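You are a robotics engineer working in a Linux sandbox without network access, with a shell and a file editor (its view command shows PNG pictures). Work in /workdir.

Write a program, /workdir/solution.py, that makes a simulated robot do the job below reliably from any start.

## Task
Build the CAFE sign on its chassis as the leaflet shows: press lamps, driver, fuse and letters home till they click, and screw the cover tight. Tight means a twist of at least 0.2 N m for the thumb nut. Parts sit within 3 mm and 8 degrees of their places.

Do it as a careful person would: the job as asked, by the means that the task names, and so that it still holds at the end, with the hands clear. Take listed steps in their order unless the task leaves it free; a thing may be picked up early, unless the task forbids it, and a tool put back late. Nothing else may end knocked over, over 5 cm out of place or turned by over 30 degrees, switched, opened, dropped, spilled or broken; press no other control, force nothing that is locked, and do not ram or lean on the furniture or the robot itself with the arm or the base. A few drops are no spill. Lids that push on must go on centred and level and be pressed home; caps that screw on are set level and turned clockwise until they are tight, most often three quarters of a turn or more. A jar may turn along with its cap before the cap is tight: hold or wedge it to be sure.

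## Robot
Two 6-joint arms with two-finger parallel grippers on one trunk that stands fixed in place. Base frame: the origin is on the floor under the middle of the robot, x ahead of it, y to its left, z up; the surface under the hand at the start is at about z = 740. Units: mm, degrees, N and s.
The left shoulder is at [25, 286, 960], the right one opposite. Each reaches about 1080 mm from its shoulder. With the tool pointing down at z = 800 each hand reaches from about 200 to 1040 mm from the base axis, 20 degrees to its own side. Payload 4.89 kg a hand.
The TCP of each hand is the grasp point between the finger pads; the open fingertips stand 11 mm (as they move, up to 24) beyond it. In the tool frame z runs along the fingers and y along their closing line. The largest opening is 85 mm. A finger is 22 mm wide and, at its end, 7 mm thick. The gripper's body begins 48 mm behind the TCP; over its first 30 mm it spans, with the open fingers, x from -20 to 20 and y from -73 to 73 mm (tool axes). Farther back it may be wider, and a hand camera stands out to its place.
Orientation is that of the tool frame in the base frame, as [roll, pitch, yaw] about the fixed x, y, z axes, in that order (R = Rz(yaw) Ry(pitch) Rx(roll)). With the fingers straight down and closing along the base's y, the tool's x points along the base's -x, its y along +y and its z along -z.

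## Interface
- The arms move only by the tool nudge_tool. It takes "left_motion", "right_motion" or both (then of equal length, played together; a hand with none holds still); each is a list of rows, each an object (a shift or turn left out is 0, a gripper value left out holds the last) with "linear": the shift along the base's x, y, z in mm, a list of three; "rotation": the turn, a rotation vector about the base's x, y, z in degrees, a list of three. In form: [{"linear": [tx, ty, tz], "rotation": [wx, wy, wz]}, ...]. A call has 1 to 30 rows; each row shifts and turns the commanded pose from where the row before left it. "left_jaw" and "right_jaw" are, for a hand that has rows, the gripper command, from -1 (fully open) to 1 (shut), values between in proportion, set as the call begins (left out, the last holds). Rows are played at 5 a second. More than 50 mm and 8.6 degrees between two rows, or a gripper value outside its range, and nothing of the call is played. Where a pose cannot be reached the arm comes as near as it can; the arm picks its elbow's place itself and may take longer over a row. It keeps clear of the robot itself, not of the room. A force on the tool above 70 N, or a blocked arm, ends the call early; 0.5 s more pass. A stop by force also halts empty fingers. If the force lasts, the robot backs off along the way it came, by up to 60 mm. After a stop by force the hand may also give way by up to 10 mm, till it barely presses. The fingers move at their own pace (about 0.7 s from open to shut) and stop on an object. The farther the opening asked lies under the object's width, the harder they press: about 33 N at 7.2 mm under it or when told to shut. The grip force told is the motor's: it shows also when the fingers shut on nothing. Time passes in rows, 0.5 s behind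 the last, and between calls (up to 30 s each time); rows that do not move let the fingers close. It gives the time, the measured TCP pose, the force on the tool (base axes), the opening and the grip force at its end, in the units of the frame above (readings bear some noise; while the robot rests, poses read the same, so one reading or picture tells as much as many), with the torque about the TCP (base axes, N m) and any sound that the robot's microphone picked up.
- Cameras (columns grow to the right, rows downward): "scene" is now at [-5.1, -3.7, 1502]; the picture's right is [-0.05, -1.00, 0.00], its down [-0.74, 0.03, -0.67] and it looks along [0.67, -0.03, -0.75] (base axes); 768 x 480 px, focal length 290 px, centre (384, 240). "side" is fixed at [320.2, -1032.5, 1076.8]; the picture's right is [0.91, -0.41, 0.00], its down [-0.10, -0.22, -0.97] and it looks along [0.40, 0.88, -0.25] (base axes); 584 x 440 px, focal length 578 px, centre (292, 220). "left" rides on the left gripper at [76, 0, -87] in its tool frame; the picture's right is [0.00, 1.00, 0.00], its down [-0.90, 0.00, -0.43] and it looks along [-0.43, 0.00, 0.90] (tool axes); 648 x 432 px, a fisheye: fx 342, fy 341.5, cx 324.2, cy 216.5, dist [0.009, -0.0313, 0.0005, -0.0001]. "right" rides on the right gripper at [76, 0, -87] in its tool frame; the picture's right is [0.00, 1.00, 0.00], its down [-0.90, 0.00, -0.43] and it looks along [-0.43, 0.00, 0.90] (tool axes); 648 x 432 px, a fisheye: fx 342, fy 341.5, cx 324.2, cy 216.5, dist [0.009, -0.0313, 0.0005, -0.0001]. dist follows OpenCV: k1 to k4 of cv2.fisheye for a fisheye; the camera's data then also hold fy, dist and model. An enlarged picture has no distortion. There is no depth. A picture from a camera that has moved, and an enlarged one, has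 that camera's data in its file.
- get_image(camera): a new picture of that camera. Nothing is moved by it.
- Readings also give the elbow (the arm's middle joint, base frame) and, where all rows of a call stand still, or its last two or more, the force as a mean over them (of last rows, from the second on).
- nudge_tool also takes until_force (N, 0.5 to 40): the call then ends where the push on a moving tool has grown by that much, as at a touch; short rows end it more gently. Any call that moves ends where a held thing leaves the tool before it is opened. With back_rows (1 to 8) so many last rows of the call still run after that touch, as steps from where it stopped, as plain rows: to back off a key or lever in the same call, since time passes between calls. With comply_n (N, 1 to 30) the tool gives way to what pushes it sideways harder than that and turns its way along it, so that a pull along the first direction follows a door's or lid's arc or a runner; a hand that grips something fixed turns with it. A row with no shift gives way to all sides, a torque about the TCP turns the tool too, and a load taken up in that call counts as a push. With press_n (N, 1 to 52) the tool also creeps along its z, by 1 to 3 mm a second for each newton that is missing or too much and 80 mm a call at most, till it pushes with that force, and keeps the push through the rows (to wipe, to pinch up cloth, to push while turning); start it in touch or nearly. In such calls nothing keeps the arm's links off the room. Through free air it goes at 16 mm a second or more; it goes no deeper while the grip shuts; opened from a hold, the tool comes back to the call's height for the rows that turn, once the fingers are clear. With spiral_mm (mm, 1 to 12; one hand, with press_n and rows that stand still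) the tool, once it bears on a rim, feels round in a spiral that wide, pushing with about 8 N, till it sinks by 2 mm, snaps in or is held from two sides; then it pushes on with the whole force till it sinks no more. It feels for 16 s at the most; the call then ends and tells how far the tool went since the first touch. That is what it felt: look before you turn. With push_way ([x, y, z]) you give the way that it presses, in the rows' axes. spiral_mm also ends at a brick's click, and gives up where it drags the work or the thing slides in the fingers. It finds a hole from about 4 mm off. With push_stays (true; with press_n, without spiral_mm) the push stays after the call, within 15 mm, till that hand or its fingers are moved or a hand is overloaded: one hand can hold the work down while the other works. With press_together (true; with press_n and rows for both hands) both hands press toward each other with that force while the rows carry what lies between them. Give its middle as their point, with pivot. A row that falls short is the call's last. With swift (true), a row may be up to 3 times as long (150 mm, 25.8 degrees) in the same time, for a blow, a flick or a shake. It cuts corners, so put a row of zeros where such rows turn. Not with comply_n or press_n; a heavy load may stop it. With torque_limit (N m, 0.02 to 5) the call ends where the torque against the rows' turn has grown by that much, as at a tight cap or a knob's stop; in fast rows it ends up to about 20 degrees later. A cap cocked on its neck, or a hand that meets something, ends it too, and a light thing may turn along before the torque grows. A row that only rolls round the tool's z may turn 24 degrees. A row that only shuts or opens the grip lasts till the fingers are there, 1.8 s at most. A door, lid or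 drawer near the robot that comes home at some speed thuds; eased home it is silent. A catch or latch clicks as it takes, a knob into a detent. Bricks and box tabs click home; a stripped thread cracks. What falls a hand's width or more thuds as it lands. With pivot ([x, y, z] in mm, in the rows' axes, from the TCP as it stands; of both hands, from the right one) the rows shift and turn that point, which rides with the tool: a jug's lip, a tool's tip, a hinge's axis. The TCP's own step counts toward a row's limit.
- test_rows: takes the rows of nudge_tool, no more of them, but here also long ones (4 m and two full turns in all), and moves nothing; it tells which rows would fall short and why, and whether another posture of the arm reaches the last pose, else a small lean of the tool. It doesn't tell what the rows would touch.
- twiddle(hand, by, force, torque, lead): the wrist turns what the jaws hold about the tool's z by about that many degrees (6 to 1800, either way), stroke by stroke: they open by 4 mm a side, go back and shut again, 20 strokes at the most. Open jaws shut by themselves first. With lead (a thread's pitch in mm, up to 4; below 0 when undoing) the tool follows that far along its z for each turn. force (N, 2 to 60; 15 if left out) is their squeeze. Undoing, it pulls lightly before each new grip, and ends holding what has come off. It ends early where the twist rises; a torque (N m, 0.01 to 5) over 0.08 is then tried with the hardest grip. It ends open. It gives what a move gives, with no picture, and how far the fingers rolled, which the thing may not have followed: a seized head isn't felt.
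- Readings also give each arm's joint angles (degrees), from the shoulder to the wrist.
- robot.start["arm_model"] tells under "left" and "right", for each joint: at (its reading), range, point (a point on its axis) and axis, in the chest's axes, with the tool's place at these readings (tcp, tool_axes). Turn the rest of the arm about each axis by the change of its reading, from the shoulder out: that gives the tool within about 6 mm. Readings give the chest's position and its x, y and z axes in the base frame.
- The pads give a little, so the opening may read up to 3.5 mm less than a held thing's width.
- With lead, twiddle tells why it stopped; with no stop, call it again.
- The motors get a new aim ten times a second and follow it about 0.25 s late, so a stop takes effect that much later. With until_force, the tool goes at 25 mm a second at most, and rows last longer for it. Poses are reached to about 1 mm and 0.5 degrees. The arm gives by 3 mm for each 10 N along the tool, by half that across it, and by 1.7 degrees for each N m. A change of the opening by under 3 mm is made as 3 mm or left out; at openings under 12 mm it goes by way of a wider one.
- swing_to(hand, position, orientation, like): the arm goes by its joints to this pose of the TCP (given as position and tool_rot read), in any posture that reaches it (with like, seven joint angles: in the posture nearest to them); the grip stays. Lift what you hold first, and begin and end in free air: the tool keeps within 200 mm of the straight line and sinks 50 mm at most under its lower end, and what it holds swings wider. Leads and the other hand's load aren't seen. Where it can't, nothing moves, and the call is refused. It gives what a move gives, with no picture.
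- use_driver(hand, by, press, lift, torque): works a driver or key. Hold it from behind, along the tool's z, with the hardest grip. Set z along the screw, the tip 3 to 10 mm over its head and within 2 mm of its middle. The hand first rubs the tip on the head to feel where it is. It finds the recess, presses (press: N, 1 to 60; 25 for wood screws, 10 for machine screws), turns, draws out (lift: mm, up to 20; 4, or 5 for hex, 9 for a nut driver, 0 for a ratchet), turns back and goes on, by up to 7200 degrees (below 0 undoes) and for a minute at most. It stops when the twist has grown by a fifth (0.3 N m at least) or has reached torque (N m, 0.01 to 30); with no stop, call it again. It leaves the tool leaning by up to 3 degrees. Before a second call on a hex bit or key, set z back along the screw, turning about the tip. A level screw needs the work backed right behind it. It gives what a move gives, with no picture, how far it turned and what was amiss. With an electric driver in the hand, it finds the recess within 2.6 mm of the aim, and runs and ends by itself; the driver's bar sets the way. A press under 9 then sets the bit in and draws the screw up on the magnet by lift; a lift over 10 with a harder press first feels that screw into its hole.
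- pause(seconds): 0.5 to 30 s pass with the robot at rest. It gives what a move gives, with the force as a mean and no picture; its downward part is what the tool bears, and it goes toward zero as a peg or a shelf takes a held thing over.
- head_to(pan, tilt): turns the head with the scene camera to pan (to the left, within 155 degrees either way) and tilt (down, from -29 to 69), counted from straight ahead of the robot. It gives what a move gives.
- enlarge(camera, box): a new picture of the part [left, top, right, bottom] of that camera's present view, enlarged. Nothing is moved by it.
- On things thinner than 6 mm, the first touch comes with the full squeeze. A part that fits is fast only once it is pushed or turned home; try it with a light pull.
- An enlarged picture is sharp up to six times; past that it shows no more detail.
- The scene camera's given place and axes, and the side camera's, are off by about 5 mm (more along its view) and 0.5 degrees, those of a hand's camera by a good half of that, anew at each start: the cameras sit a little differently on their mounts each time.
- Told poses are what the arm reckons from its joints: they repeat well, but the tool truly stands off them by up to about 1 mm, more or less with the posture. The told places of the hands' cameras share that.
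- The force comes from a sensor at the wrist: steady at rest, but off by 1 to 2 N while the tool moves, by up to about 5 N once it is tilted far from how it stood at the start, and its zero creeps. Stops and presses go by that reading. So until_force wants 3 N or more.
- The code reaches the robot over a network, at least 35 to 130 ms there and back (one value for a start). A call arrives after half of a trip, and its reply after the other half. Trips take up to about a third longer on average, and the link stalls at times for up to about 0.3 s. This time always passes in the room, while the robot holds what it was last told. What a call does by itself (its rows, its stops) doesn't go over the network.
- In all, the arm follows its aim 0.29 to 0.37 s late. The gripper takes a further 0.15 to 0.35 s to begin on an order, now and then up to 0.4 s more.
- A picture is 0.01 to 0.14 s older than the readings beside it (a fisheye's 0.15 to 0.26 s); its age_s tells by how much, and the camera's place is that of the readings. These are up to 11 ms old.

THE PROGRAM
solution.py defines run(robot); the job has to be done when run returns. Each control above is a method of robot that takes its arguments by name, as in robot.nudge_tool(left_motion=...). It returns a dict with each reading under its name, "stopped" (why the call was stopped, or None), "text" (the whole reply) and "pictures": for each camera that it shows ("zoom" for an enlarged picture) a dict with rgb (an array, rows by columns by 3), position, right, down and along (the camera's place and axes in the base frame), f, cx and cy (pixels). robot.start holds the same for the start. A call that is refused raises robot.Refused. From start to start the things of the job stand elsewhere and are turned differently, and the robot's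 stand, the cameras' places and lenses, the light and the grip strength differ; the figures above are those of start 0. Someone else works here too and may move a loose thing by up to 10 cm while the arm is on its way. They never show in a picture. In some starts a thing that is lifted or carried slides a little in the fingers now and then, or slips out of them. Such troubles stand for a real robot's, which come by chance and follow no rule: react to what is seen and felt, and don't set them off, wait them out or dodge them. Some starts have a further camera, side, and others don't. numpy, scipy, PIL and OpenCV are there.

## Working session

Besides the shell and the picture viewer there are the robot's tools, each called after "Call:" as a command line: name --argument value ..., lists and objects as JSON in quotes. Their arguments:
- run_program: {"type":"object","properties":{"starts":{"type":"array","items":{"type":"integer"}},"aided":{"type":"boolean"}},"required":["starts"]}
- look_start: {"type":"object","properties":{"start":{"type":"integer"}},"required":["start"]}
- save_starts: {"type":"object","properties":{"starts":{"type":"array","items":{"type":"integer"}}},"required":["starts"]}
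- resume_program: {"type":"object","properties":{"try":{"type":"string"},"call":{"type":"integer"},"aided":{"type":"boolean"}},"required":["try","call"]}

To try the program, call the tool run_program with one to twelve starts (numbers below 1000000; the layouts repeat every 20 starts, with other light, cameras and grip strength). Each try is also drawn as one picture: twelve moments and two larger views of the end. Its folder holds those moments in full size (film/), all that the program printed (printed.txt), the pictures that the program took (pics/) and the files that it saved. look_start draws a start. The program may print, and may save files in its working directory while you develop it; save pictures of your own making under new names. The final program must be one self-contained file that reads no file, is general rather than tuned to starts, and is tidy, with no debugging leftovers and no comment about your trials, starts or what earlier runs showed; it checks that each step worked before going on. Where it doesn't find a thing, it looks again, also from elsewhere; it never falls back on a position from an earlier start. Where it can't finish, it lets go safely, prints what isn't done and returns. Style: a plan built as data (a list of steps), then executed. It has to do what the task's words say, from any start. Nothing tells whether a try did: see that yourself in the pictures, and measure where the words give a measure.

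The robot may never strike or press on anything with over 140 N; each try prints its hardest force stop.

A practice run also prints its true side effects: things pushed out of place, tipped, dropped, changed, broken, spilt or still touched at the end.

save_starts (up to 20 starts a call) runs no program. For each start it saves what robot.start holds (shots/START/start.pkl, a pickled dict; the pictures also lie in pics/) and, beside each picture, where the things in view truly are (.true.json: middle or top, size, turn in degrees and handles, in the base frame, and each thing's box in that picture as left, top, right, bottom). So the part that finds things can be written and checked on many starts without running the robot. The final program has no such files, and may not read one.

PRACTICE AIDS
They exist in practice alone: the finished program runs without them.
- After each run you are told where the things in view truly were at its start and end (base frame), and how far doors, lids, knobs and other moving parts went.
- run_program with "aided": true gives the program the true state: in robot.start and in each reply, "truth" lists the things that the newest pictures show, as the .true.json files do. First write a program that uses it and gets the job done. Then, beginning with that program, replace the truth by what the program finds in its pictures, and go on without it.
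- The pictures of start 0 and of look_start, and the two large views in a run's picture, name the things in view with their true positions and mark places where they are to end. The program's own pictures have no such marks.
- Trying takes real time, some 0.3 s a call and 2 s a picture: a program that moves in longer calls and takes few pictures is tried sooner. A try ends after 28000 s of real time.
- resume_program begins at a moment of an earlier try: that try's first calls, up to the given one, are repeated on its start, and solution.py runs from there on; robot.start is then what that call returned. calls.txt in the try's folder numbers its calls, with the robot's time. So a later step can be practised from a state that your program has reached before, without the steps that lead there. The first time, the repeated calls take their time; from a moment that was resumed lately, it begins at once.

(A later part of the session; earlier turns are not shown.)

```bash
cd /workdir; cat src/40_arms.py src/50_planning.py
```

```text
# ---------------------------------------------------------------- arms

DOWN = frame(yaw=180, roll=180)    # fingers down, camera toward the robot
UPPER_ARM, FOREARM, WRIST_AHEAD, WRIST_ASIDE, HAND_LENGTH = 425.0, 392.0, 100.0, 134.0, 242.0
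GIVE = 0.3                         # mm that the arm yields to each newton along the tool
WIDE_BOX = [74, 0, 574, 432]
STILL = {"linear": [0.0, 0.0, 0.0]}


class Slipped(Trouble):
    """The part has left the fingers."""


@dataclass
class Posture:
    spare: float         # reach left over
    heading: float
    roll: float          # of the last joint; 0 has the camera toward the robot
    joints: np.ndarray   # places of the wrist's joints


@dataclass
class Load:
    """What a hand holds. `pose` is the part's, in the tool's frame."""
    grip: "Grip"
    pose: np.ndarray

    @property
    def kind(self):
        return self.grip.kind


class Arm:
    """One arm with its gripper and camera."""

    def __init__(self, robot, side, readings):
        self.robot, self.side, self.readings = robot, side, readings
        self.sign = 1 if side == "left" else -1
        self.base = np.add(readings["chest position"], readings["arm_model"][side]["point"][0])
        self.rest = frame(380, self.sign * 380, 1150) @ DOWN
        self.lens = readings["pictures"][side]
        self.camera = inverse(self.pose) @ View(self.lens).told
        self.mount = np.eye(4)
        self.load = None
        self.clicked = False

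    @property
    def pose(self):
        return frame(*self.readings[self.side + "_position"], *self.readings[self.side + "_tool_rot"][::-1])

    @property
    def opening(self):
        return self.readings[self.side + "_gripper_width"]

    @property
    def push(self):
        """The upward force on the tool."""
        return self.readings[self.side + "_ft_force"][2]

    @property
    def twist(self):
        """The torque on the tool about the vertical."""
        return self.readings[self.side + "_ft_torque"][2]

    @property
    def body(self):
        return [(solid, self.pose) for solid in hand_solids(round(self.opening))]

    @property
    def fingers(self):
        """What of the hand its own camera can see."""
        return self.body[3:]

    @property
    def cargo(self):
        return Thing(self.load.kind, self.pose @ self.load.pose).body if self.load else []

    def over(self, goal):
        """How far the tool is above the goal."""
        return self.pose[2, 3] - goal[2, 3]

    def posture(self, pose):
        wrist = pose[:3, 3] - HAND_LENGTH * pose[:3, 2]
        x, y, _ = wrist - self.base
        heading = np.arctan2(y, x) + self.sign * np.arcsin(min(1.0, WRIST_ASIDE / np.hypot(x, y)))
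        across = np.array([-np.sin(heading), np.cos(heading), 0])
        ahead = np.cross(pose[:3, 2], across)
        ahead /= np.linalg.norm(ahead)
        bend = wrist - WRIST_AHEAD * ahead + self.sign * WRIST_ASIDE * across
        roll = np.degrees(np.arctan2(-ahead @ pose[:3, 1], -ahead @ pose[:3, 0]))
        spare = UPPER_ARM + FOREARM - np.linalg.norm(bend - self.base)
        return Posture(spare, np.degrees(heading), roll, np.array([wrist, bend]))

    def unfold(self, pose):
        """The pose as place, lean and spin, with the spin counted as the wrist has to turn."""
        lean = Rotation.align_vectors([-pose[:3, 2]], [[0, 0, 1]])[0]
        posture = self.posture(pose)
        near = posture.heading + posture.roll
        spin = near + wrap(yaw_of(lean.inv().as_matrix() @ pose[:3, :3]) - near)
        return np.r_[pose[:3, 3], lean.as_rotvec(degrees=True), spin]

    def path(self, start, goal, pace):
        """Poses on the straight way, at most `pace` mm and 8 degrees apart."""
        a, b = self.unfold(start), self.unfold(goal)
        turn = np.linalg.norm((b - a)[3:6]) + abs((b - a)[6])
        count = int(max(np.linalg.norm((b - a)[:3]) / pace, turn / 8)) + 1
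        poses = []
        for state in np.linspace(a, b, count + 1):
            pose = frame(*state[:3], state[6]) @ DOWN
            pose[:3, :3] = Rotation.from_rotvec(state[3:6], degrees=True).as_matrix() @ pose[:3, :3]
            poses.append(pose)
        return poses

    def read(self, reply):
        self.readings.update(reply)
        self.clicked |= any(sound in str(reply.get("heard")) for sound in ("snap", "click"))

    def play(self, rows, opening=None, **options):
        """Plays the rows; tells whether they were stopped."""
        if opening is not None:
            options[self.side + "_jaw"] = float(np.clip(1 - 2 * opening / 85, -1, 1))
        for first in range(0, len(rows), 30):
            reply = self.robot.nudge_tool(**{self.side + "_motion": rows[first:first + 30]}, **options)
            log_call(self, rows, options, reply)  #dbg
            self.read(reply)
            if self.load and self.opening < self.load.grip.width - 5:
                self.load = None
                raise Slipped("the part slipped out of the fingers")
            if reply["stopped"]:
                return True
        return False

    def follow(self, poses, **options):
        rows = [{"linear": (b - a)[:3, 3].tolist(),
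                 "rotation": Rotation.from_matrix(b[:3, :3] @ a[:3, :3].T).as_rotvec(degrees=True).tolist()}
                for a, b in zip(poses, poses[1:])]
        return self.play(rows, **options)

    def step(self, goal, pace=45.0, **options):
        """One straight move from where the tool stands; tells whether it was stopped."""
        return self.follow(self.path(self.pose, goal, pace), **options)

    def move(self, goal, within=2.5, **options):
        """Goes to the goal through free air."""
        for _ in range(4):
            if self.step(goal, **options):
                raise Trouble(f"the {self.side} arm was stopped: {self.readings['stopped']}")
            miss = inverse(goal) @ self.pose
            off, askew = np.linalg.norm(miss[:3, 3]), np.degrees(Rotation.from_matrix(miss[:3, :3]).magnitude())
            if off < within and askew < max(within, 0.6):
                return
        if off > 3:
            raise Trouble(f"the {self.side} arm does not reach its goal")

    def lower(self, goal, pace=5.0, force=5.0):
        """Goes down to the goal unless it touches something first; tells whether it did."""
        return self.step(goal, pace, until_force=force)

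    def rise(self, height):
        """Goes straight up till the TCP is at that height, as far as the arm reaches."""
        goal = shifted(self.pose, z=height - self.pose[2, 3])
        while goal[2, 3] > self.pose[2, 3] + 1 and self.posture(goal).spare < 3:
            goal = shifted(goal, z=-5)
        if goal[2, 3] > self.pose[2, 3] + 1:
            self.move(goal, within=4.0, pace=30.0)

    def press(self, force, depth):
        """Pushes down with that force, following what gives way by up to `depth`."""
        self.lower(shifted(self.pose, z=-depth - GIVE * force), pace=1.0, force=force)

    def relax(self, zero):
        """Takes the push off the tool without leaving what it presses on."""
        for _ in range(3):
            if self.push - zero > 2.5:
                self.play([{"linear": [0, 0, GIVE * (self.push - zero - 1)]}])

    def shut(self):
        self.play([STILL], opening=0)

    def let_go(self):
        self.load = None
        self.play([STILL], opening=self.opening + 8)

    def look(self, point=None, radius=None):
        """A picture of all that the hand's camera sees, or of a point's surroundings."""
        area = WIDE_BOX
        if point is not None:
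            x, y, z = apply(inverse(self.pose @ self.camera), point)
            angle = np.arctan2(np.hypot(x, y), z) * np.array([x, y]) / (np.hypot(x, y) + 1e-9)
            half = np.clip(self.lens["f"] * radius / np.linalg.norm([x, y, z]), 54, 216)
            middle = np.clip([self.lens["cx"], self.lens["cy"]] + self.lens["f"] * angle, half, np.array([648, 432]) - half)
            area = [int(edge) for edge in (*(middle - half), *(middle + half))]
        return View(self.robot.enlarge(camera=self.side, box=area)["pictures"]["zoom"], self.mount)


# ---------------------------------------------------------------- planning

SKY = TABLE + 76.0     # what travels above this height clears everything on the table
TILTS = (0, -10, 10, -20, 20, -28, 28, -36, 36)
PLAY = 14              # how much wider than the part the fingers open to take it


@dataclass(eq=False)
class Grip:
    """A way for an arm to hold a kind of part. The tool tilts about the fingers' closing line."""
    arm: Arm
    kind: Kind
    turn: int
    tilt: int = 0

    @property
    def width(self):
        return self.kind.grips[self.turn]

    @cached_property
    def hold(self):
        """The tool's pose in the part's frame."""
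        middle, tilt = (self.kind.grip_height + self.kind.height) / 2, np.radians(self.tilt)
        beyond = (middle - self.kind.grip_height - 11 * abs(np.sin(tilt))) / np.cos(tilt)
        return frame(0, 0, middle, self.turn, self.tilt) @ DOWN @ frame(z=beyond - fingertip(self.width))


@dataclass
class Route:
    """The next leg of a part's way: to its seat, or to a spot on the table for a new grip."""
    thing: Thing
    grip: Grip
    goal: np.ndarray
    seats: bool
    cost: float


def aloft(tool, opening, load=None):
    """The tool's pose, raised until the hand and its load are above SKY."""
    points = hand_points(round(opening))
    if load:
        points = np.vstack([points, apply(load.pose, load.kind.bulk.corners)])
    return shifted(tool, z=max(0.0, SKY - apply(tool, points)[:, 2].min()))


class Bench:
    """What is known to stand on the table, and the ways to get at it."""

    def __init__(self, arms):
        self.arms = arms
        self.room = None
        self.sign = Thing(CHASSIS, np.eye(4))
        self.loose = []
        self.missing = {kind: kind.count for kind in PARTS}

    def add_to_sign(self, kind, seat):
        solids = self.sign.kind.solids + [solid.placed(seat) for solid in kind.solids]
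        self.sign.kind = replace(self.sign.kind, solids=solids)
        self.missing[kind] -= 1

    def update(self, kind, seen):
        """Takes in what the map shows of the kind. Things that should have shown, and did not, go first."""
        known = sorted((thing for thing in self.loose if thing.kind is kind), key=seen.shows)
        found = seen.find(kind, self.missing[kind])
        kept = [old for old in known if all(apart(old.pose, new.pose) > kind.radius for new in found)]
        self.loose = [thing for thing in self.loose if thing.kind is not kind] + (found + kept)[:self.missing[kind]]
        return found

    def obstacles(self, near, reach, but=None):
        things = [thing for thing in self.loose if thing is not but and apart(thing.pose, near) < reach + thing.kind.radius]
        body = [(thing.kind.bulk, thing.pose) for thing in things]
        if but is not self.sign and apart(self.sign.pose, near) < reach + self.sign.kind.radius:
            body += [(solid, pose) for solid, pose in self.sign.body if solid.z1 - solid.z0 > 2]
        return body

    def headroom(self, arm, tool, opening):
        """How far the arm stays from the wall and the leaflet."""
        points, joints = apply(tool, hand_points(round(opening))), arm.posture(tool).joints
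        gaps = [self.room.wall - points[:, 1].max(), self.room.wall - joints[:, 1].max() - 55]
        for solid, pose in self.room.leaflet:
            back = inverse(pose)
            gaps += [solid.distance(apply(back, points)).min(), solid.distance(apply(back, joints)).min() - 60]
        return min(gaps)

    def effort(self, grip, pose, play=PLAY, but=None):
        """How awkward the grip is on a part with that pose; infinite if it can't be done."""
        arm, tool, opening = grip.arm, pose @ grip.hold, grip.width + play
        postures = [arm.posture(shifted(tool, z=rise)) for rise in (0, SKY - pose[2, 3])]
        spare, roll = min(p.spare for p in postures), max(abs(p.roll) for p in postures)
        if spare < 7 or roll > 165:
            return np.inf
        points = apply(tool, hand_points(opening))
        points = points[points[:, 2] < SKY]
        gap = min(self.headroom(arm, tool, opening) - 3, 12.0 if points[:, 2].min() > TABLE + 2 else 0.0)
        obstacles = self.obstacles(pose, 120, but)
        for where in {id(at): at for _, at in obstacles}.values():
            local = apply(inverse(where), points)
            for solid in (solid for solid, at in obstacles if at is where):
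                gap = min(gap, solid.distance(local[local[:, 2] < solid.z1 + 12]).min(initial=np.inf))
        if gap < 1.0:
            return np.inf
        return abs(grip.tilt) / 8 + max(0, 35 - spare) / 12 + (12 - gap) ** 2 / 20 + (roll / 130) ** 2

    def options(self, kind, pose, tilts, play=PLAY, but=None):
        """The possible grips with their efforts, the easiest first."""
        grips = [Grip(arm, kind, turn, tilt) for arm in self.arms for turn in kind.grips for tilt in tilts]
        rated = [(self.effort(grip, pose, play, but), grip) for grip in grips]
        return sorted((pair for pair in rated if pair[0] < np.inf), key=lambda pair: pair[0])

    def route(self, kind, seat):
        """The best next leg for getting a loose part of the kind into the seat."""
        fits = self.options(kind, self.sign.pose @ seat, (0,), play=8)
        things = [thing for thing in self.loose if thing.kind is kind]
        if not fits or not things:
            raise Trouble(f"no {kind.name} is in sight" if fits else "no hand reaches the seat")
        routes = []
        for thing in things:
            for effort, grip in self.options(kind, thing.pose, (0,), but=thing):
                routes += [Route(thing, grip, seat @ frame(yaw=fit.turn - grip.turn), True, effort + fitting)
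                           for fitting, fit in fits
                           if fit.arm is grip.arm and (fit.turn - grip.turn) % max(kind.period, 1) == 0]
        if min((route.cost for route in routes), default=np.inf) > 5:
            routes += [route for thing in things for route in self.detours(thing, fits)]
        if not routes:
            raise Trouble(f"no hand can take the {kind.name}")
        return min(routes, key=lambda route: route.cost)

    def detours(self, thing, fits):
        """Legs to free spots where a hand that reaches the seat can take the thing over."""
        kind = thing.kind
        picks = self.options(kind, thing.pose, TILTS, but=thing)
        picks = list({pick[1].arm: pick for pick in reversed(picks)}.values())
        fits = list({(fit[1].arm, fit[1].turn % max(kind.period, 1)): fit for fit in reversed(fits)}.values())
        for effort, grip in picks:
            for fitting, fit in fits:
                for spot in self.spots(thing, grip.arm, fit.arm):
                    poses = [frame(*spot, TABLE, yaw) for yaw in range(0, 360, 45)]
                    costs = [self.effort(grip, pose, but=thing) + self.handover(fit, pose, thing) for pose in poses]
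                    if min(costs) < np.inf:
                        cost = effort + fitting + min(costs) + 2
                        yield Route(thing, grip, poses[np.argmin(costs)], False, cost)
                        if min(costs) < 3:
                            break

    def resting_places(self, grip, thing):
        """Poses on the table in which the grip can leave the thing."""
        for spot in self.spots(thing, grip.arm):
            poses = [frame(*spot, TABLE, yaw) for yaw in range(0, 360, 45)]
            efforts = [self.effort(grip, pose) for pose in poses]
            if min(efforts) < np.inf:
                yield poses[np.argmin(efforts)]

    def handover(self, fit, pose, thing):
        """The effort of taking the thing from that pose with any grip that fits like `fit`."""
        turns = [turn for turn in fit.kind.grips if (turn - fit.turn) % max(fit.kind.period, 1) == 0]
        turn = min(turns, key=lambda turn: abs(wrap(turn + yaw_of(pose))))
        return self.effort(replace(fit, turn=turn), pose, but=thing)

    def spots(self, thing, *arms):
        """A few roomy places for the thing that the arms reach well."""
        points = self.room.survey.grid[::8, ::8].reshape(-1, 3)
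        room = self.room.inland[::8, ::8].ravel() - 20
        for solid, pose in self.obstacles(thing.pose, np.inf, but=thing):
            room = np.minimum(room, solid.distance(apply(inverse(pose), points + [0, 0, 5])))
        room -= thing.kind.radius
        stretch = np.max([np.hypot(*(points - arm.base)[:, :2].T) for arm in arms], axis=0)
        merit = np.minimum(room, 45) - np.maximum(stretch - 870, 0) / 3 - np.hypot(*(points - self.sign.pose[:3, 3])[:, :2].T) / 30
        chosen = []
        for index in np.argsort(-np.where(room > 0, merit, -np.inf))[:min(300, np.sum(room > 0))]:
            if len(chosen) < 6 and all(np.hypot(*(points[index, :2] - spot)) > 45 for spot in chosen):
                chosen.append(points[index, :2])
        return chosen

    def pull(self, steps):
        """The shortest shift of the chassis that brings all the steps' seats within easy reach."""
        def spare(shift):
            seats = [shifted(self.sign.pose @ step.seat, *shift) for step in steps]
            return min(max(arm.posture(frame(*seat[:2, 3], SKY + 32) @ DOWN).spare for arm in self.arms) for seat in seats)

        def merit(shift):
            back = inverse(shifted(self.sign.pose, *shift))
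            gaps = [CHASSIS.bulk.distance(apply(back @ thing.pose, thing.kind.bulk.corners)).min() for thing in self.loose]
            return min(spare(shift), 18) - np.hypot(*shift) / 10 + min(*gaps, 8) / 3

        if spare((0, 0)) > 11:
            return None
        return max(((x, y) for x in range(-48, 1, 4) for y in range(-40, 41, 8) if np.hypot(x, y) < 48.5), key=merit)
```

```bash
cd /workdir; cat src/60_job.py src/90_plan.py devsrc/log.py devsrc/full.py
```

```text
# ---------------------------------------------------------------- the work

SURVEY_AREA = (450, -800), (1180, 820)
SURVEY_STRIPS = ((820, 250), (330, -230), (-150, -800))
IN_FRONT = np.array([[x, y, TABLE] for x in range(600, 900, 12) for y in range(-500, 500, 12)])
LOOKOUTS = ((760, 150), (760, 420), (520, 420), (520, 150), (520, -150), (520, -480), (760, -480), (760, -150))
PITCH, TIGHT = 0.8, 0.3    # of the studs' thread; the twist given to the nuts in N m


class Job:
    def __init__(self, robot):
        self.robot = robot
        readings = dict(robot.start)
        self.arms = [Arm(robot, side, readings) for side in ("left", "right")]
        self.bench = Bench(self.arms)
        self.head_mount = np.eye(4)

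    # ------------------------------------------------------------ getting about

    def park(self, arm):
        if np.linalg.norm((arm.pose - arm.rest)[:3, 3]) > 20:
            self.travel(arm, arm.rest)

    def travel(self, arm, goal, opening=None):
        """Goes over everything on the table to the goal, or to where it is above SKY."""
        if goal is not arm.rest:
            self.park(self.arms[1 - self.arms.index(arm)])
        widest = max(arm.opening, opening or 0)
        arm.rise(aloft(arm.pose, arm.opening, arm.load)[2, 3])
        goal = aloft(goal, opening or arm.opening, arm.load)
        middle = (arm.pose + goal)[:3, 3] / 2
        inland = frame(min(middle[0], 680), min(middle[1], 300), 900) @ DOWN
        ways = [arm.path(arm.pose, goal, 45), arm.path(arm.pose, inland, 45) + arm.path(inland, goal, 45)[1:]]
        ways = [[arm.pose] + [aloft(pose, widest, arm.load) for pose in way[1:-1]] + [goal] for way in ways]
        if self.bench.room:
            gaps = [min(self.bench.headroom(arm, pose, widest) for pose in way) for way in ways]
            ways = ways if gaps[0] > min(12, gaps[1] - 1) else ways[1:]
        if arm.follow(ways[0], opening=opening):
            raise Trouble(f"the {arm.side} arm was stopped: {arm.readings['stopped']}")
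        if np.linalg.norm((arm.pose - goal)[:3, 3]) > 3:
            arm.move(goal)

    # ------------------------------------------------------------ looking

    def head_views(self):
        for arm in self.arms:
            self.park(arm)
        whole = View(self.robot.get_image(camera="scene")["pictures"]["scene"])
        views = []
        for strip in SURVEY_STRIPS:
            pixels = whole.project([[x, y, TABLE] for x, _ in SURVEY_AREA for y in strip]).clip(0, whole.rgb.shape[1::-1])
            area = [int(edge) for edge in (*pixels.min(axis=0), *pixels.max(axis=0))]
            views.append(View(self.robot.enlarge(camera="scene", box=area)["pictures"]["zoom"], self.head_mount))
        return views

    def survey(self, views):
        """Finds the table, the chassis, the leaflet and the loose parts in the head's views."""
        bench, hands = self.bench, [pair for arm in self.arms for pair in arm.body]
        rough = Map(views, *SURVEY_AREA, 5.0, IN_FRONT, hands).match(bench.sign.kind, np.array([780.0, 0]), 400)
        seen = Map(views, *SURVEY_AREA, 2.0, IN_FRONT, hands)
        sign = seen.sharpen(seen.match(bench.sign.kind, rough.pose[:2, 3], 30))
        if sign.score < 0.55:
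            raise Trouble("the chassis is not in sight")
        if apart(sign.pose, bench.sign.pose) > 8 or abs(wrap(yaw_of(sign.pose) - yaw_of(bench.sign.pose))) > 5:
            bench.sign = sign
        bench.room, bench.loose = Room(seen), []
        seen.explain(sign.body)
        bench.room.find_leaflet()
        for kind in PARTS:
            if bench.missing[kind]:
                bench.update(kind, seen)
        log_survey(self, sign)  #dbg

    def sweep(self, kind):
        """Looks over the table with the hands' cameras till a part of the kind turns up."""
        bench = self.bench
        for x, y in LOOKOUTS:
            arm, place = self.arms[int(y < 0)], frame(x, y, TABLE + 210) @ DOWN
            if bench.headroom(arm, place, 85) > 10:
                self.travel(arm, place, opening=85)
                seen = self.flatten(arm, arm.look(), shifted(place, x=100), 260, 1.0 + kind.radius / 50, arm.fingers)
                seen.explain(bench.sign.body)
                if bench.update(kind, seen):
                    return

    def calibrate_hand(self, arm):
        """Finds how the hand's camera sits, from three views of the chassis; finds the chassis too."""
        sign = self.bench.sign
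        place = sign.pose[:2, 3] - arm.base[:2]
        place = arm.base[:2] + place * min(1.0, 850 / np.linalg.norm(place))
        views, screens = [], []
        for turn in (-80, 0, 80):
            self.travel(arm, frame(*place, TABLE + 160, turn) @ DOWN, opening=85)
            arm.play([STILL])
            views.append(arm.look())
            screens.append(arm.fingers)
        seen = self.flatten(arm, views[1], sign.pose, 260, 2.5, screens[1])
        guess = seen.sharpen(seen.match(sign.kind, sign.pose[:2, 3], 60))
        pose, mount, agreement = calibrate(views, screens, sign.kind.solids, guess.pose, [10, 10, 3, 3, 3, 4, 0.4, 0.4, 0.4])
        note("calibrated", arm.side, six(pose), six(mount), agreement, guess.score)  #dbg
        if agreement < 0.3:
            raise Trouble(f"the {arm.side} hand's camera does not make out the chassis")
        sign.pose, arm.mount = pose, mount

    def prepare(self):
        """Learns the table and the cameras' errors."""
        self.robot.head_to(pan=0, tilt=45)
        views = self.head_views()
        self.survey(views)
        seen = self.bench.sign.pose
        for arm in sorted(self.arms, key=lambda arm: arm.sign * seen[1, 3]):
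            self.calibrate_hand(arm)
        exact = self.bench.sign.pose
        view = min(views, key=lambda view: abs(view.project(seen[:3, 3])[0] - view.rgb.shape[1] / 2))
        self.head_mount = inverse(view.told) @ exact @ inverse(seen) @ view.told
        for view in views:
            view.pose = view.told @ self.head_mount
        self.survey(views)
        self.bench.sign.pose = exact

    def flatten(self, arm, view, middle, reach, step, screens):
        return Map([view], middle[:2, 3] - reach, middle[:2, 3] + reach, step, self.bench.room.ground, screens)

    def spot(self, arm, thing):
        """Looks for the thing with the hand's camera; gives it back if it is about where it was."""
        kind, known = thing.kind, sum(other.kind is thing.kind for other in self.bench.loose)
        seen = self.flatten(arm, arm.look(), thing.pose, 150 + kind.radius, 1.0 + kind.radius / 70, arm.fingers)
        seen.explain(self.bench.sign.body)
        self.bench.loose.remove(thing)
        for found in self.bench.update(kind, seen):
            note("  spotted", kind.name, six(found.pose), round(found.score, 2), "expected", six(thing.pose))  #dbg
            turned = wrap(yaw_of(found.pose) - yaw_of(thing.pose), kind.period) if kind.period else 0
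            if apart(found.pose, thing.pose) < 20 and abs(turned) < 16:
                found.pose = frame(*found.pose[:3, 3], yaw_of(thing.pose) + turned)
                return found
        if sum(other.kind is kind for other in self.bench.loose) < known:
            raise Trouble(f"the {kind.name} is gone from its place")
        return None

    def sight_sign(self, arm, view):
        """The chassis's pose as this arm's camera sees it from where it is."""
        sign, screens = self.bench.sign, arm.fingers + arm.cargo
        pose, agreement = refine(view, sign.kind.solids, sign.pose, [4, 4, 1.2, 1.5, 0.3, 0.3], (5, 2.5, 1.2, 0.8), screens, 2.0)
        if agreement < 0.5:
            note("  sign not where expected", agreement)  #dbg
            found = self.flatten(arm, view, sign.pose, 320, 3.0, screens).match(sign.kind, sign.pose[:2, 3], 110)
            pose, agreement = refine(view, sign.kind.solids, found.pose, [8, 8, 1.2, 3, 0.3, 0.3], (12, 6, 3, 1.5, 0.8), screens, 2.0)
        log_fit("sign", arm, view, sign.kind.solids, sign.pose, pose, agreement, screens)  #dbg
        if agreement < 0.5:
            raise Trouble("the chassis is not where it was")
        sign.pose = level(pose)
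        return pose

    def sight_load(self, arm, view, reaches):
        """Measures how the part sits in the fingers."""
        load = arm.load
        axes = frame(yaw=yaw_of(inverse(load.pose)))
        solids = [solid.placed(inverse(axes)) for solid in load.kind.solids]
        guess = arm.pose @ load.pose @ axes
        screens = [(solid, arm.pose) for solid in hand_solids(load.grip.width + 4)[3:]] + self.bench.sign.body
        spin = 0.6 if load.kind.period else 1e-3
        pose, agreement = refine(view, solids, guess, [2, 2, 0.6, spin, 0.4, 0.2], reaches, screens, 1.0)
        if agreement < 0.6:
            slid = refine(view, solids, guess, [5, 2, 4, spin, 6, 0.3], (8, 5, 3, *reaches), screens, 1.0)
            note("  slid?", agreement, slid[1])  #dbg
            if slid[1] > agreement + 0.1:
                pose, agreement = slid
        log_fit(load.kind.name, arm, view, solids, guess, pose, agreement, screens)  #dbg
        load.pose = inverse(arm.pose) @ pose @ inverse(axes)

    # ------------------------------------------------------------ handling

    def take(self, grip, pose):
        """Closes the fingers on the part that has this pose."""
        arm, tool = grip.arm, pose @ grip.hold
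        arm.move(shifted(tool, z=TABLE + 36 - min(pose[2, 3] + grip.kind.grip_height, TABLE + 10)))
        if arm.lower(tool):
            raise Trouble(f"the fingers met something on their way to the {grip.kind.name}")
        arm.shut()
        if abs(arm.opening - grip.width) > 3.5:
            arm.play([STILL], opening=grip.width + PLAY)
            raise Trouble(f"the fingers missed the {grip.kind.name}")
        held = inverse(grip.hold)
        held[[0, 2], 3] = (inverse(arm.pose) @ pose)[[0, 2], 3]
        arm.load = Load(grip, held)

    def set_down(self, arm, spot):
        kind, tool = arm.load.kind, spot @ inverse(arm.load.pose)
        self.travel(arm, tool)
        arm.move(shifted(tool, z=34))
        zero = arm.push
        if arm.lower(shifted(tool, z=7)):
            raise Trouble(f"something lies where the {kind.name} was to be set down")
        arm.lower(shifted(tool, z=-5), pace=2.0, force=3.5)
        arm.relax(zero)
        self.bench.loose.append(Thing(kind, level(arm.pose @ arm.load.pose)))
        arm.let_go()

    def put_away(self, arm):
        """Leaves what the hand holds on a free spot of the table."""
        for spot in self.bench.resting_places(arm.load.grip, Thing(arm.load.kind, arm.pose @ arm.load.pose)):
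            try:
                return self.set_down(arm, spot)
            except Trouble:
                if not arm.load:
                    return

    def fetch(self, step):
        """Gets a part into a hand that can put it in; gives that hand and the part's seat."""
        bench = self.bench
        for _ in range(8):
            if not any(thing.kind is step.kind for thing in bench.loose):
                self.sweep(step.kind)
            route = bench.route(step.kind, step.seat)
            grip, arm = route.grip, route.grip.arm
            note(step.name, "route", arm.side, grip.turn, grip.tilt, six(route.thing.pose), route.seats, six(route.goal), round(route.cost, 1))  #dbg
            self.travel(arm, route.thing.pose @ grip.hold, opening=grip.width + PLAY)
            thing = self.spot(arm, route.thing)
            if not thing or bench.effort(grip, thing.pose, but=thing) == np.inf:
                continue
            self.take(grip, thing.pose)
            bench.loose.remove(thing)
            if route.seats:
                return arm, route.goal
            self.set_down(arm, route.goal)
        raise Trouble(f"the {step.kind.name} could not be fetched")

    def draw_near(self, steps):
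        """Slides the chassis closer, by its fuse holder, if a seat is beyond easy reach."""
        bench = self.bench
        shift = bench.pull(steps)
        if shift is None:
            return
        holder = frame(FUSE_X, SERVICE_Y, DECK)
        options = bench.options(HOLDER, bench.sign.pose @ holder, TILTS[:5], play=10)
        if not options:
            raise Trouble("no hand reaches the chassis")
        grip = options[0][1]
        arm = grip.arm
        note("pull", shift, arm.side, grip.turn, grip.tilt)  #dbg
        self.travel(arm, bench.sign.pose @ holder @ grip.hold, opening=grip.width + 10)
        self.take(grip, self.sight_sign(arm, arm.look()) @ holder)
        arm.move(shifted(arm.pose, *shift), pace=6.0)
        bench.sign.pose = shifted(bench.sign.pose, *shift)
        arm.let_go()
        arm.rise(SKY + 40)
        self.sight_sign(arm, arm.look())

    def aim(self, arm, seat, sign):
        """Lines the held part up just over its seat; gives the chassis's pose as seen from there."""
        load, kind = arm.load, arm.load.kind
        hover = shifted(sign @ seat @ inverse(load.pose), z=kind.lead + 3)
        if arm.pose[2, 3] > hover[2, 3] + 8:
            if apart(arm.pose, hover) > 3:
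                arm.move(shifted(hover, z=arm.pose[2, 3] - hover[2, 3]))
            arm.lower(hover)
        sign = self.sight_sign(arm, arm.look())
        middle = apply(arm.pose @ load.pose, [0, 0, kind.height / 2])
        self.sight_load(arm, arm.look(middle, min(kind.radius + 8, 70)), (2, 1, 0.6))
        note("  off at hover", six(inverse(sign @ seat) @ arm.pose @ load.pose))  #dbg
        arm.move(shifted(sign @ seat @ inverse(load.pose), z=kind.lead), within=0.8, pace=5.0)
        return sign

    def insert(self, arm, seat):
        """Pushes the held part past the rim of its seat; gives the tool's goal and its unloaded push."""
        load, kind = arm.load, arm.load.kind
        self.travel(arm, self.bench.sign.pose @ seat @ inverse(load.pose))
        view = arm.look()
        sign = self.sight_sign(arm, view)
        self.sight_load(arm, view, (4, 2, 1))
        for attempt in range(6):
            sign = self.aim(arm, seat, sign)
            goal, zero = sign @ seat @ inverse(load.pose), arm.push
            arm.clicked = False
            if kind.lead < kind.rim + 10 or not arm.lower(shifted(goal, z=kind.rim + 3), pace=3.0, force=4.0):
                arm.lower(shifted(goal, z=-1.5), pace=1.5, force=3.5)
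            note("  touched at", six(inverse(sign @ seat) @ arm.pose @ load.pose))  #dbg
            if arm.over(goal) < kind.rim + 4:
                arm.press(kind.push, max(arm.over(goal), 0) + 2)
                arm.relax(zero)
                note("  pushed to", six(inverse(sign @ seat) @ arm.pose @ load.pose), arm.clicked)  #dbg
                if attempt >= 2 and not arm.clicked and arm.over(goal) > 0.58 * kind.rim:
                    arm.play([STILL] * 2, press_n=kind.push, spiral_mm=3)
                    note("  felt", six(inverse(sign @ seat) @ arm.pose @ load.pose), arm.clicked)  #dbg
            if arm.over(goal) < 0.58 * kind.rim or kind.clicks and arm.clicked:
                return goal, zero
            arm.rise(goal[2, 3] + kind.lead + 3)
        raise Trouble(f"the {kind.name} does not go into its seat")

    def press_home(self, arm, goal, zero):
        """Presses harder till the part has clicked, if it is one that does, and checks how deep it sits."""
        kind = arm.load.kind
        for force in (30, 38, 45):
            if kind.clicks and not arm.clicked:
                arm.press(force, max(arm.over(goal), 0) + 2)
                arm.relax(zero)
                note("  pressed", force, arm.over(goal), arm.clicked)  #dbg
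        if not (arm.clicked if kind.clicks else arm.over(goal) < 2.5):
            raise Trouble(f"the {kind.name} does not go home")

    def screw(self, arm):
        """Runs the held nut down its stud and tightens it."""
        arm.play([{"rotation": [0, 0, -15]}] * 4, press_n=6)
        arm.load, turned = None, 60
        for _ in range(6):
            reply = self.robot.twiddle(hand=arm.side, by=1800, lead=PITCH, torque=TIGHT)
            log_call(arm, [STILL], {}, reply)  #dbg
            arm.read(reply)
            turned += reply["fingers rolled"]
            if "twist" in str(reply["stopped"]):
                note("  tight after", turned)  #dbg
                dev_torque(arm)  #dbg
                return
        raise Trouble("the nut does not come tight")

    def fit(self, step):
        arm, seat = self.fetch(step)
        goal, zero = self.insert(arm, seat)
        if step.kind is NUT:
            self.screw(arm)
        else:
            self.press_home(arm, goal, zero)
        dev_seated(self, arm, seat)  #dbg
        self.bench.add_to_sign(step.kind, seat)
        arm.let_go()
        arm.rise(aloft(arm.pose, arm.opening)[2, 3])
        dev_released(self, arm, step, seat)  #dbg

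    # ------------------------------------------------------------ the whole job

    def clear_hands(self):
        for arm in self.arms:
            if arm.load:
                self.put_away(arm)
        for arm in self.arms:
            self.park(arm)

    def persist(self, action, attempts=5):
        """Does the action; after trouble, frees the hands, takes a fresh look and tries again."""
        for attempt in range(attempts):
            try:
                if attempt:
                    self.clear_hands()
                    self.survey(self.head_views())
                return action()
            except (Trouble, self.robot.Refused) as trouble:
                print(f"trouble: {trouble}")
                note("TROUBLE", trouble)  #dbg
        raise Trouble("out of attempts")

    def build(self, plan):
        """Carries out the plan; gives the steps that are left undone."""
        todo = list(plan)
        try:
            self.persist(self.prepare)
            self.persist(lambda: self.draw_near(todo))
            while todo:
                self.persist(lambda: self.fit(todo[0]))
                todo.pop(0)
        except Trouble:
            pass
        self.persist(self.clear_hands)
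        return todo
# ---------------------------------------------------------------- the plan

@dataclass
class Step:
    name: str
    kind: Kind
    seat: np.ndarray    # in the chassis's frame


PLAN = [
    *(Step(f"lamp {n}", LAMP, frame(x, BAY_Y, DECK + 4.5)) for n, x in enumerate(BAYS, 1)),
    Step("driver", DRIVER, frame(DRIVER_X, SERVICE_Y, DECK)),
    Step("fuse", FUSE, frame(FUSE_X, SERVICE_Y, DECK)),
    *(Step(f"collar {n}", COLLAR, frame(x, BAY_Y, DECK)) for n, x in enumerate(BAYS, 1)),
    *(Step(kind.name, kind, frame(x, BAY_Y, DECK + 22)) for kind, x in zip(LETTERS, BAYS)),
    Step("cover", COVER, frame(0, SERVICE_Y, DECK)),
    *(Step(f"nut {n}", NUT, frame(x, SERVICE_Y, DECK + 28)) for n, x in enumerate(STUDS, 1)),
]
# ---- dev only
import json,pickle,time,os,sys,traceback
np.set_printoptions(suppress=True,linewidth=200)
class Dev: variant=0; calls=0; zooms=0; clock=0; t0=time.time(); last=None; truth=None; f=None
def six(T): return [float(x) for x in np.round(np.r_[T[:3,3],Rotation.from_matrix(T[:3,:3]).as_euler('xyz',degrees=True)[::-1]],2)]
def note(*a):
    s=f'[{Dev.calls} {Dev.clock:.0f}s {time.time()-Dev.t0:.0f}r] '+' '.join(str(round(float(x),2)) if isinstance(x,(float,np.floating)) else str(x) for x in a)
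    open('log.txt','a').write(s+'\n')
class Proxy:
    def __init__(s,r): s.r=r; s.start=r.start; s.Refused=r.Refused
    def __getattr__(s,n):
        def f(**k):
            Dev.calls+=1; rep=getattr(s.r,n)(**k); Dev.clock=rep.get('clock',Dev.clock); Dev.zooms+=n=='enlarge'
            if 'truth' in rep: Dev.truth=rep['truth']
            return rep
        return f
SKIP=('left_','right_','chest','head ','pictures','text','clock','stopped','truth','left joints','right joints','stops so')
def log_call(arm,rows,options,l):
    h=arm.side; d=np.round(np.sum([r.get('linear',[0,0,0]) for r in rows],0),1).tolist()
    note('      .',h[0],len(rows),d,{k[-5:]:round(v,2) if isinstance(v,float) else v for k,v in options.items()},'->',l[h+'_position'],l[h+'_tool_rot'],'F',l[h+'_ft_force'],'T',l[h+'_ft_torque'],'w',l[h+'_gripper_width'],(l['stopped'] or '')[:70],{k:v for k,v in l.items() if not k.startswith(SKIP)} or '')
def log_survey(job,sign):
    b=job.bench; note('survey',six(sign.pose),sign.score,'wall',b.room.wall,[six(p) for _,p in b.room.leaflet],[(t.kind.name,*np.round(six(t.pose)[:4:1]).astype(int)[[0,1,3]].tolist(),round(t.score,2)) for t in b.loose])
def log_fit(tag,arm,view,solids,guess,pose,q,screens):
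    note('    fit',tag,'#',Dev.zooms-1,six(inverse(guess)@pose),'q',q,six(pose) if tag=='sign' else '')
    pickle.dump(dict(tag=tag,n=Dev.zooms-1,call=Dev.calls,mount=arm.mount,tool=arm.pose,w=arm.opening,guess=guess,pose=pose,q=q,load=arm.load and (arm.load.kind.name,arm.load.pose),side=arm.side),open('fits.pkl','ab'))
def dev_seated(job,arm,seat):
    if not DEEP or not arm.load: return
    sign=job.sight_sign(arm,arm.look()); k=arm.load.kind
    job.sight_load(arm,arm.look(apply(arm.pose@arm.load.pose,[0,0,k.height/2]),min(k.radius+8,70)),(2,1,.6))
    note('  SEATED',k.name,six(inverse(sign@seat)@arm.pose@arm.load.pose))
def dev_released(job,arm,step,seat):
    if DEEP:
        sign=job.sight_sign(arm,arm.look()); k=step.kind; v=arm.look(apply(sign@seat,[0,0,k.height/2]),k.radius+10)
        p,q=refine(v,k.solids,sign@seat,[2,2,1,2 if k.period else .001,1,1],(3,1.5,.8,.6),arm.fingers,1.0); log_fit('free '+k.name,arm,v,k.solids,sign@seat,p,q,[])
    note('DONE',step.name); dev_save(job,step.name)
class _P(pickle.Pickler):
    def persistent_id(s,o):
        if isinstance(o,Kind) and o in (*PARTS,CHASSIS,HOLDER): return 'k'+o.name
        if isinstance(o,Proxy): return 'robot'
        if isinstance(o,View): return 'none'
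        if isinstance(o,dict) and 'scene' in o or isinstance(o,dict) and 'zoom' in o: return 'none'
        if isinstance(o,np.ndarray) and o.ndim==3 and o.dtype!=np.float64: return 'none'
def dev_save(job,name):
    if not Dev.save: return
    try:
        import gzip,types
        if Job.__module__ not in sys.modules or not hasattr(sys.modules[Job.__module__],'Job'):
            m=types.ModuleType('devmod'); m.__dict__.update({k:v for k,v in globals().items() if not k.startswith('__')}); sys.modules['devmod']=m
            for v in list(globals().values()):
                if isinstance(v,type) and v.__module__==Proxy.__module__ and v is not Proxy: v.__module__='devmod'
        job.bench.room.survey.known={}
        with gzip.open(f'state_{Dev.calls}.gz','wb',compresslevel=1) as g: _P(g).dump(job)
    except Exception as e: note('save failed',repr(e))
def dev_load(path,robot):
    import gzip
    class U(pickle.Unpickler):
        def persistent_load(s,p): return robot if p=='robot' else None if p=='none' else next(k for k in (*PARTS,CHASSIS,HOLDER) if k.name==p[1:])
        def find_class(s,m,n): return globals()[n] if n in globals() and not m.startswith(('numpy','scipy')) else super().find_class(m,n)
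    return U(gzip.open(path)).load()
Dev.save=True
def dev_slot():
    k=0
    while True:
        try: os.mkdir(f'/workdir/lock/{k}'); return k
        except FileExistsError: k+=1

def dev_torque(arm):
    if not DEEP: return
    arm.shut(); t0=arm.twist; y0=yaw_of(arm.pose); out=[]
    for i in range(8):
        arm.play([{'rotation':[0,0,-1.5]},STILL]); out.append((round(wrap(yaw_of(arm.pose)-y0),1),round(arm.twist-t0,2)))
        if abs(arm.twist-t0)>0.3: break
    note('  TORQUE',out)
DEEP=True
def run(robot):
    job=Job(Proxy(robot))
    try:
        left=job.build(PLAN); print('left',[s.name for s in left])
    except Exception: note(traceback.format_exc()); print(traceback.format_exc()[-500:])
    print(Dev.clock,round(time.time()-Dev.t0))
```

```bash
cd /workdir; cat lg.sh; cat an.py | head -120; cat t6.py; cat touches.py; ls runs
```

```text
# lg.sh run : the log without moves and fits
grep -v "      \.\|    fit \|spotted\|slid?\|off at hover" runs/$1/log.txt | sed 's/ [0-9]*r\]/]/' | cut -c1-${2:-150}
from dv import *
import collections
KN={k.name:k for k in (*PARTS,CHASSIS)}
def fits(run):
    out=[];f=open(f'runs/{run}/fits.pkl','rb')
    while True:
        try: out.append(pickle.load(f))
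        except EOFError: return out
def records(run):
    """each fit with view, seated list"""
    Z=zooms(run); seated=[]; sign=None; i=0
    for r in fits(run):
        r['path']=Z[r['n']]; r['seated']=list(seated)
        if r['tag']=='sign': sign=r['pose']
        r['sign']=sign
        if r['tag'].startswith('free'):
            rel=inverse(sign)@r['guess']; st=PLAN[i]; i+=1
            r['seat']=st.seat@frame(yaw=yaw_of(rel)); seated.append((st.kind,r['seat'])); r['seated']=list(seated)
            last['seated']=list(seated)
        last=r
        yield r
def view(r): return View(load(r['path']),r['mount'])
def sign_solids(r): return CHASSIS.solids+[s.placed(p) for k,p in r['seated'] for s in k.solids]
def screens(r):
    b=[(s,r['tool']) for s in hand_solids(round(r['w']))[3:]]
    if r['load'] and r['tag']=='sign': b+=[(s,r['tool']@r['load'][1]) for s in KN[r['load'][0]].solids]
    return b
def residuals(v,solids,pose,scr,reach,spacing,stats,tag):
    o=Outline(v,solids,pose,scr,spacing); e=o.trace(pose,reach); err=-e.errors(pose)
    for p,x,sc in zip(e.points,err,e.scale):
        d=[abs(s.distance(p))-(0.3 if s.z1==s.z0 else 0) if s.traced else 9 for s in solids]; i=int(np.argmin(d)); s=solids[i]
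        j=int(np.argmax(s.normals@p[:2]-s.limits[:-2])); n=s.normals[j]
        side='r' if len(s.normals)>4 else ('+x','+y','-x','-y')[int(round(np.arctan2(n[1],n[0])/np.pi*2))%4]
        lev='flat' if s.z1==s.z0 else 'top' if p[2]>s.z1-1.3*s.bevel-.2 else 'low' if p[2]<s.z0+1.3*s.bevel+.2 else 'mid'
        stats[(tag,i,s.colour,lev,side)].append(x)
    return e
def report(stats,least=20):
    for k in sorted(stats):
        x=np.array(stats[k])
        if len(x)>=least: print(k,len(x),np.round(np.percentile(x,[25,50,75]),2))
def overlay(v,e,pose):
    im=np.ascontiguousarray(v.rgb.clip(0,255).astype(np.uint8))
    for u in v.project(apply(pose,e.points)): cv2.circle(im,(int(round(u[0]*16)),int(round(u[1]*16))),14,(255,0,255),-1,cv2.LINE_AA,4)
    return im
# offline planner check on all layouts (scene start pictures give the room)
from core import *
import pickle,sys,time
from lay import layout
KIND={'driver cover':COVER,'letter collar':COLLAR,'lamp module':LAMP,'lamp driver':DRIVER,'fuse cartridge':FUSE}
ground=np.array([[x,y,740.] for x in range(600,900,12) for y in range(-500,500,12)])
def bench(s):
    st=pickle.load(open(f'shots/{s}/start.pkl','rb')); arms=[Arm(None,h,st) for h in ('left','right')]; b=Bench(arms)
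    L=layout(s); k=0
    for t in L:
        p=frame(*t['centre'][:2],TABLE,t['yaw'])
        if 'chassis' in t['name']: b.sign.pose=p
        elif t['name']=='letter face': b.loose.append(Thing(LETTERS[k],p)); k+=1
        else: b.loose.append(Thing(KIND[t['name']],p))
    m=Map([View(st['pictures']['scene'])],(450,-780),(1200,800),2.0,ground); b.room=Room(m); m.explain(b.sign.body,15); b.room.find_leaflet()
    return b
if __name__=='__main__':
  for s in map(int,sys.argv[1:]):
    b=bench(s); t=time.time(); out=[]
    if s in (6,9): b.sign.pose=shifted(b.sign.pose,x=-42 if s==6 else -25)
    for step in PLAN:
        if step.kind is NUT: out.append('nut:'+str(len(b.options(NUT,b.sign.pose@step.seat,(0,),8)))); continue
        o=step.name[-6:].replace(' ','')+':'
        try:
            for i in range(4):
                r=b.route(step.kind,step.seat); o+=f'{r.grip.arm.side[0]}{r.grip.tilt or ""}({r.cost:.0f})'
                if r.seats: b.loose.remove(r.thing); break
                r.thing.pose=r.goal
        except Trouble as e: o+='!!'+str(e)
        b.add_to_sign(step.kind,step.seat); out.append(o)
    print(s,round(time.time()-t),'wall',b.room.wall,[np.round(p[:2,3]).tolist() for _,p in b.room.leaflet],' '.join(out))
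import re,sys,ast,numpy as np,collections
from scipy.spatial.transform import Rotation
dv=float(sys.argv[1]); out=collections.defaultdict(list)
for run in sys.argv[2:]:
    for l in open(f'runs/{run}/log.txt'):
        m=re.search(r'\] (\w+).* route (\w+) (\d+) (-?\d+) \[.*\] True (\[.*\])',l)
        if m: name=m[1]; yaw=ast.literal_eval(m[5])[3]; turn=int(m[3]); n=0
        m=re.search(r'touched at (\[.*\])',l)
        if m: t=ast.literal_eval(m[1]); n+=1
        m=re.search(r'pushed to (\[.*\]) (\w+)',l)
        if m:
            p=ast.literal_eval(m[1]); R=Rotation.from_euler('z',yaw,degrees=True).as_matrix()[:2,:2]
            c=R@t[:2]-[0,dv]; out[name].append((run[-4:],n,np.round(c,1).tolist(),round((turn+yaw)%360),t[2],p[2],m[2][0]))
for k,v in out.items():
    print(k,len(v),'first-try',sum(1 for i,x in enumerate(v) if x[1]==1 and (i+1==len(v) or v[i+1][1]==1)),'of',sum(x[1]==1 for x in v))
    if k in ('lamp','driver','fuse','cover','nut'): print('  ',' | '.join(f'{x[0]} {x[2]} {x[3]} {x[4]:.1f}>{x[5]:.1f}{x[6]}' for x in v))
    else: print('  ',' | '.join(f'{x[4]:.1f}>{x[5]:.1f}{x[6]}' for x in v))
002_start1
003_start0
004_start0
005_start0
006_start0
007_start0
007_start1
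007_start2
007_start3
007_start4
007_start5
008_start20
008_start40
008_start60
008_start80
009_start0
009_start13
009_start18
009_start2
009_start4
009_start6
009_start8
009_start9
010_start0
010_start13
010_start4
010_start6
011_start0
011_start13
011_start4
011_start6
012_start101
012_start102
012_start103
012_start105
013_start101
013_start102
013_start103
013_start105
```

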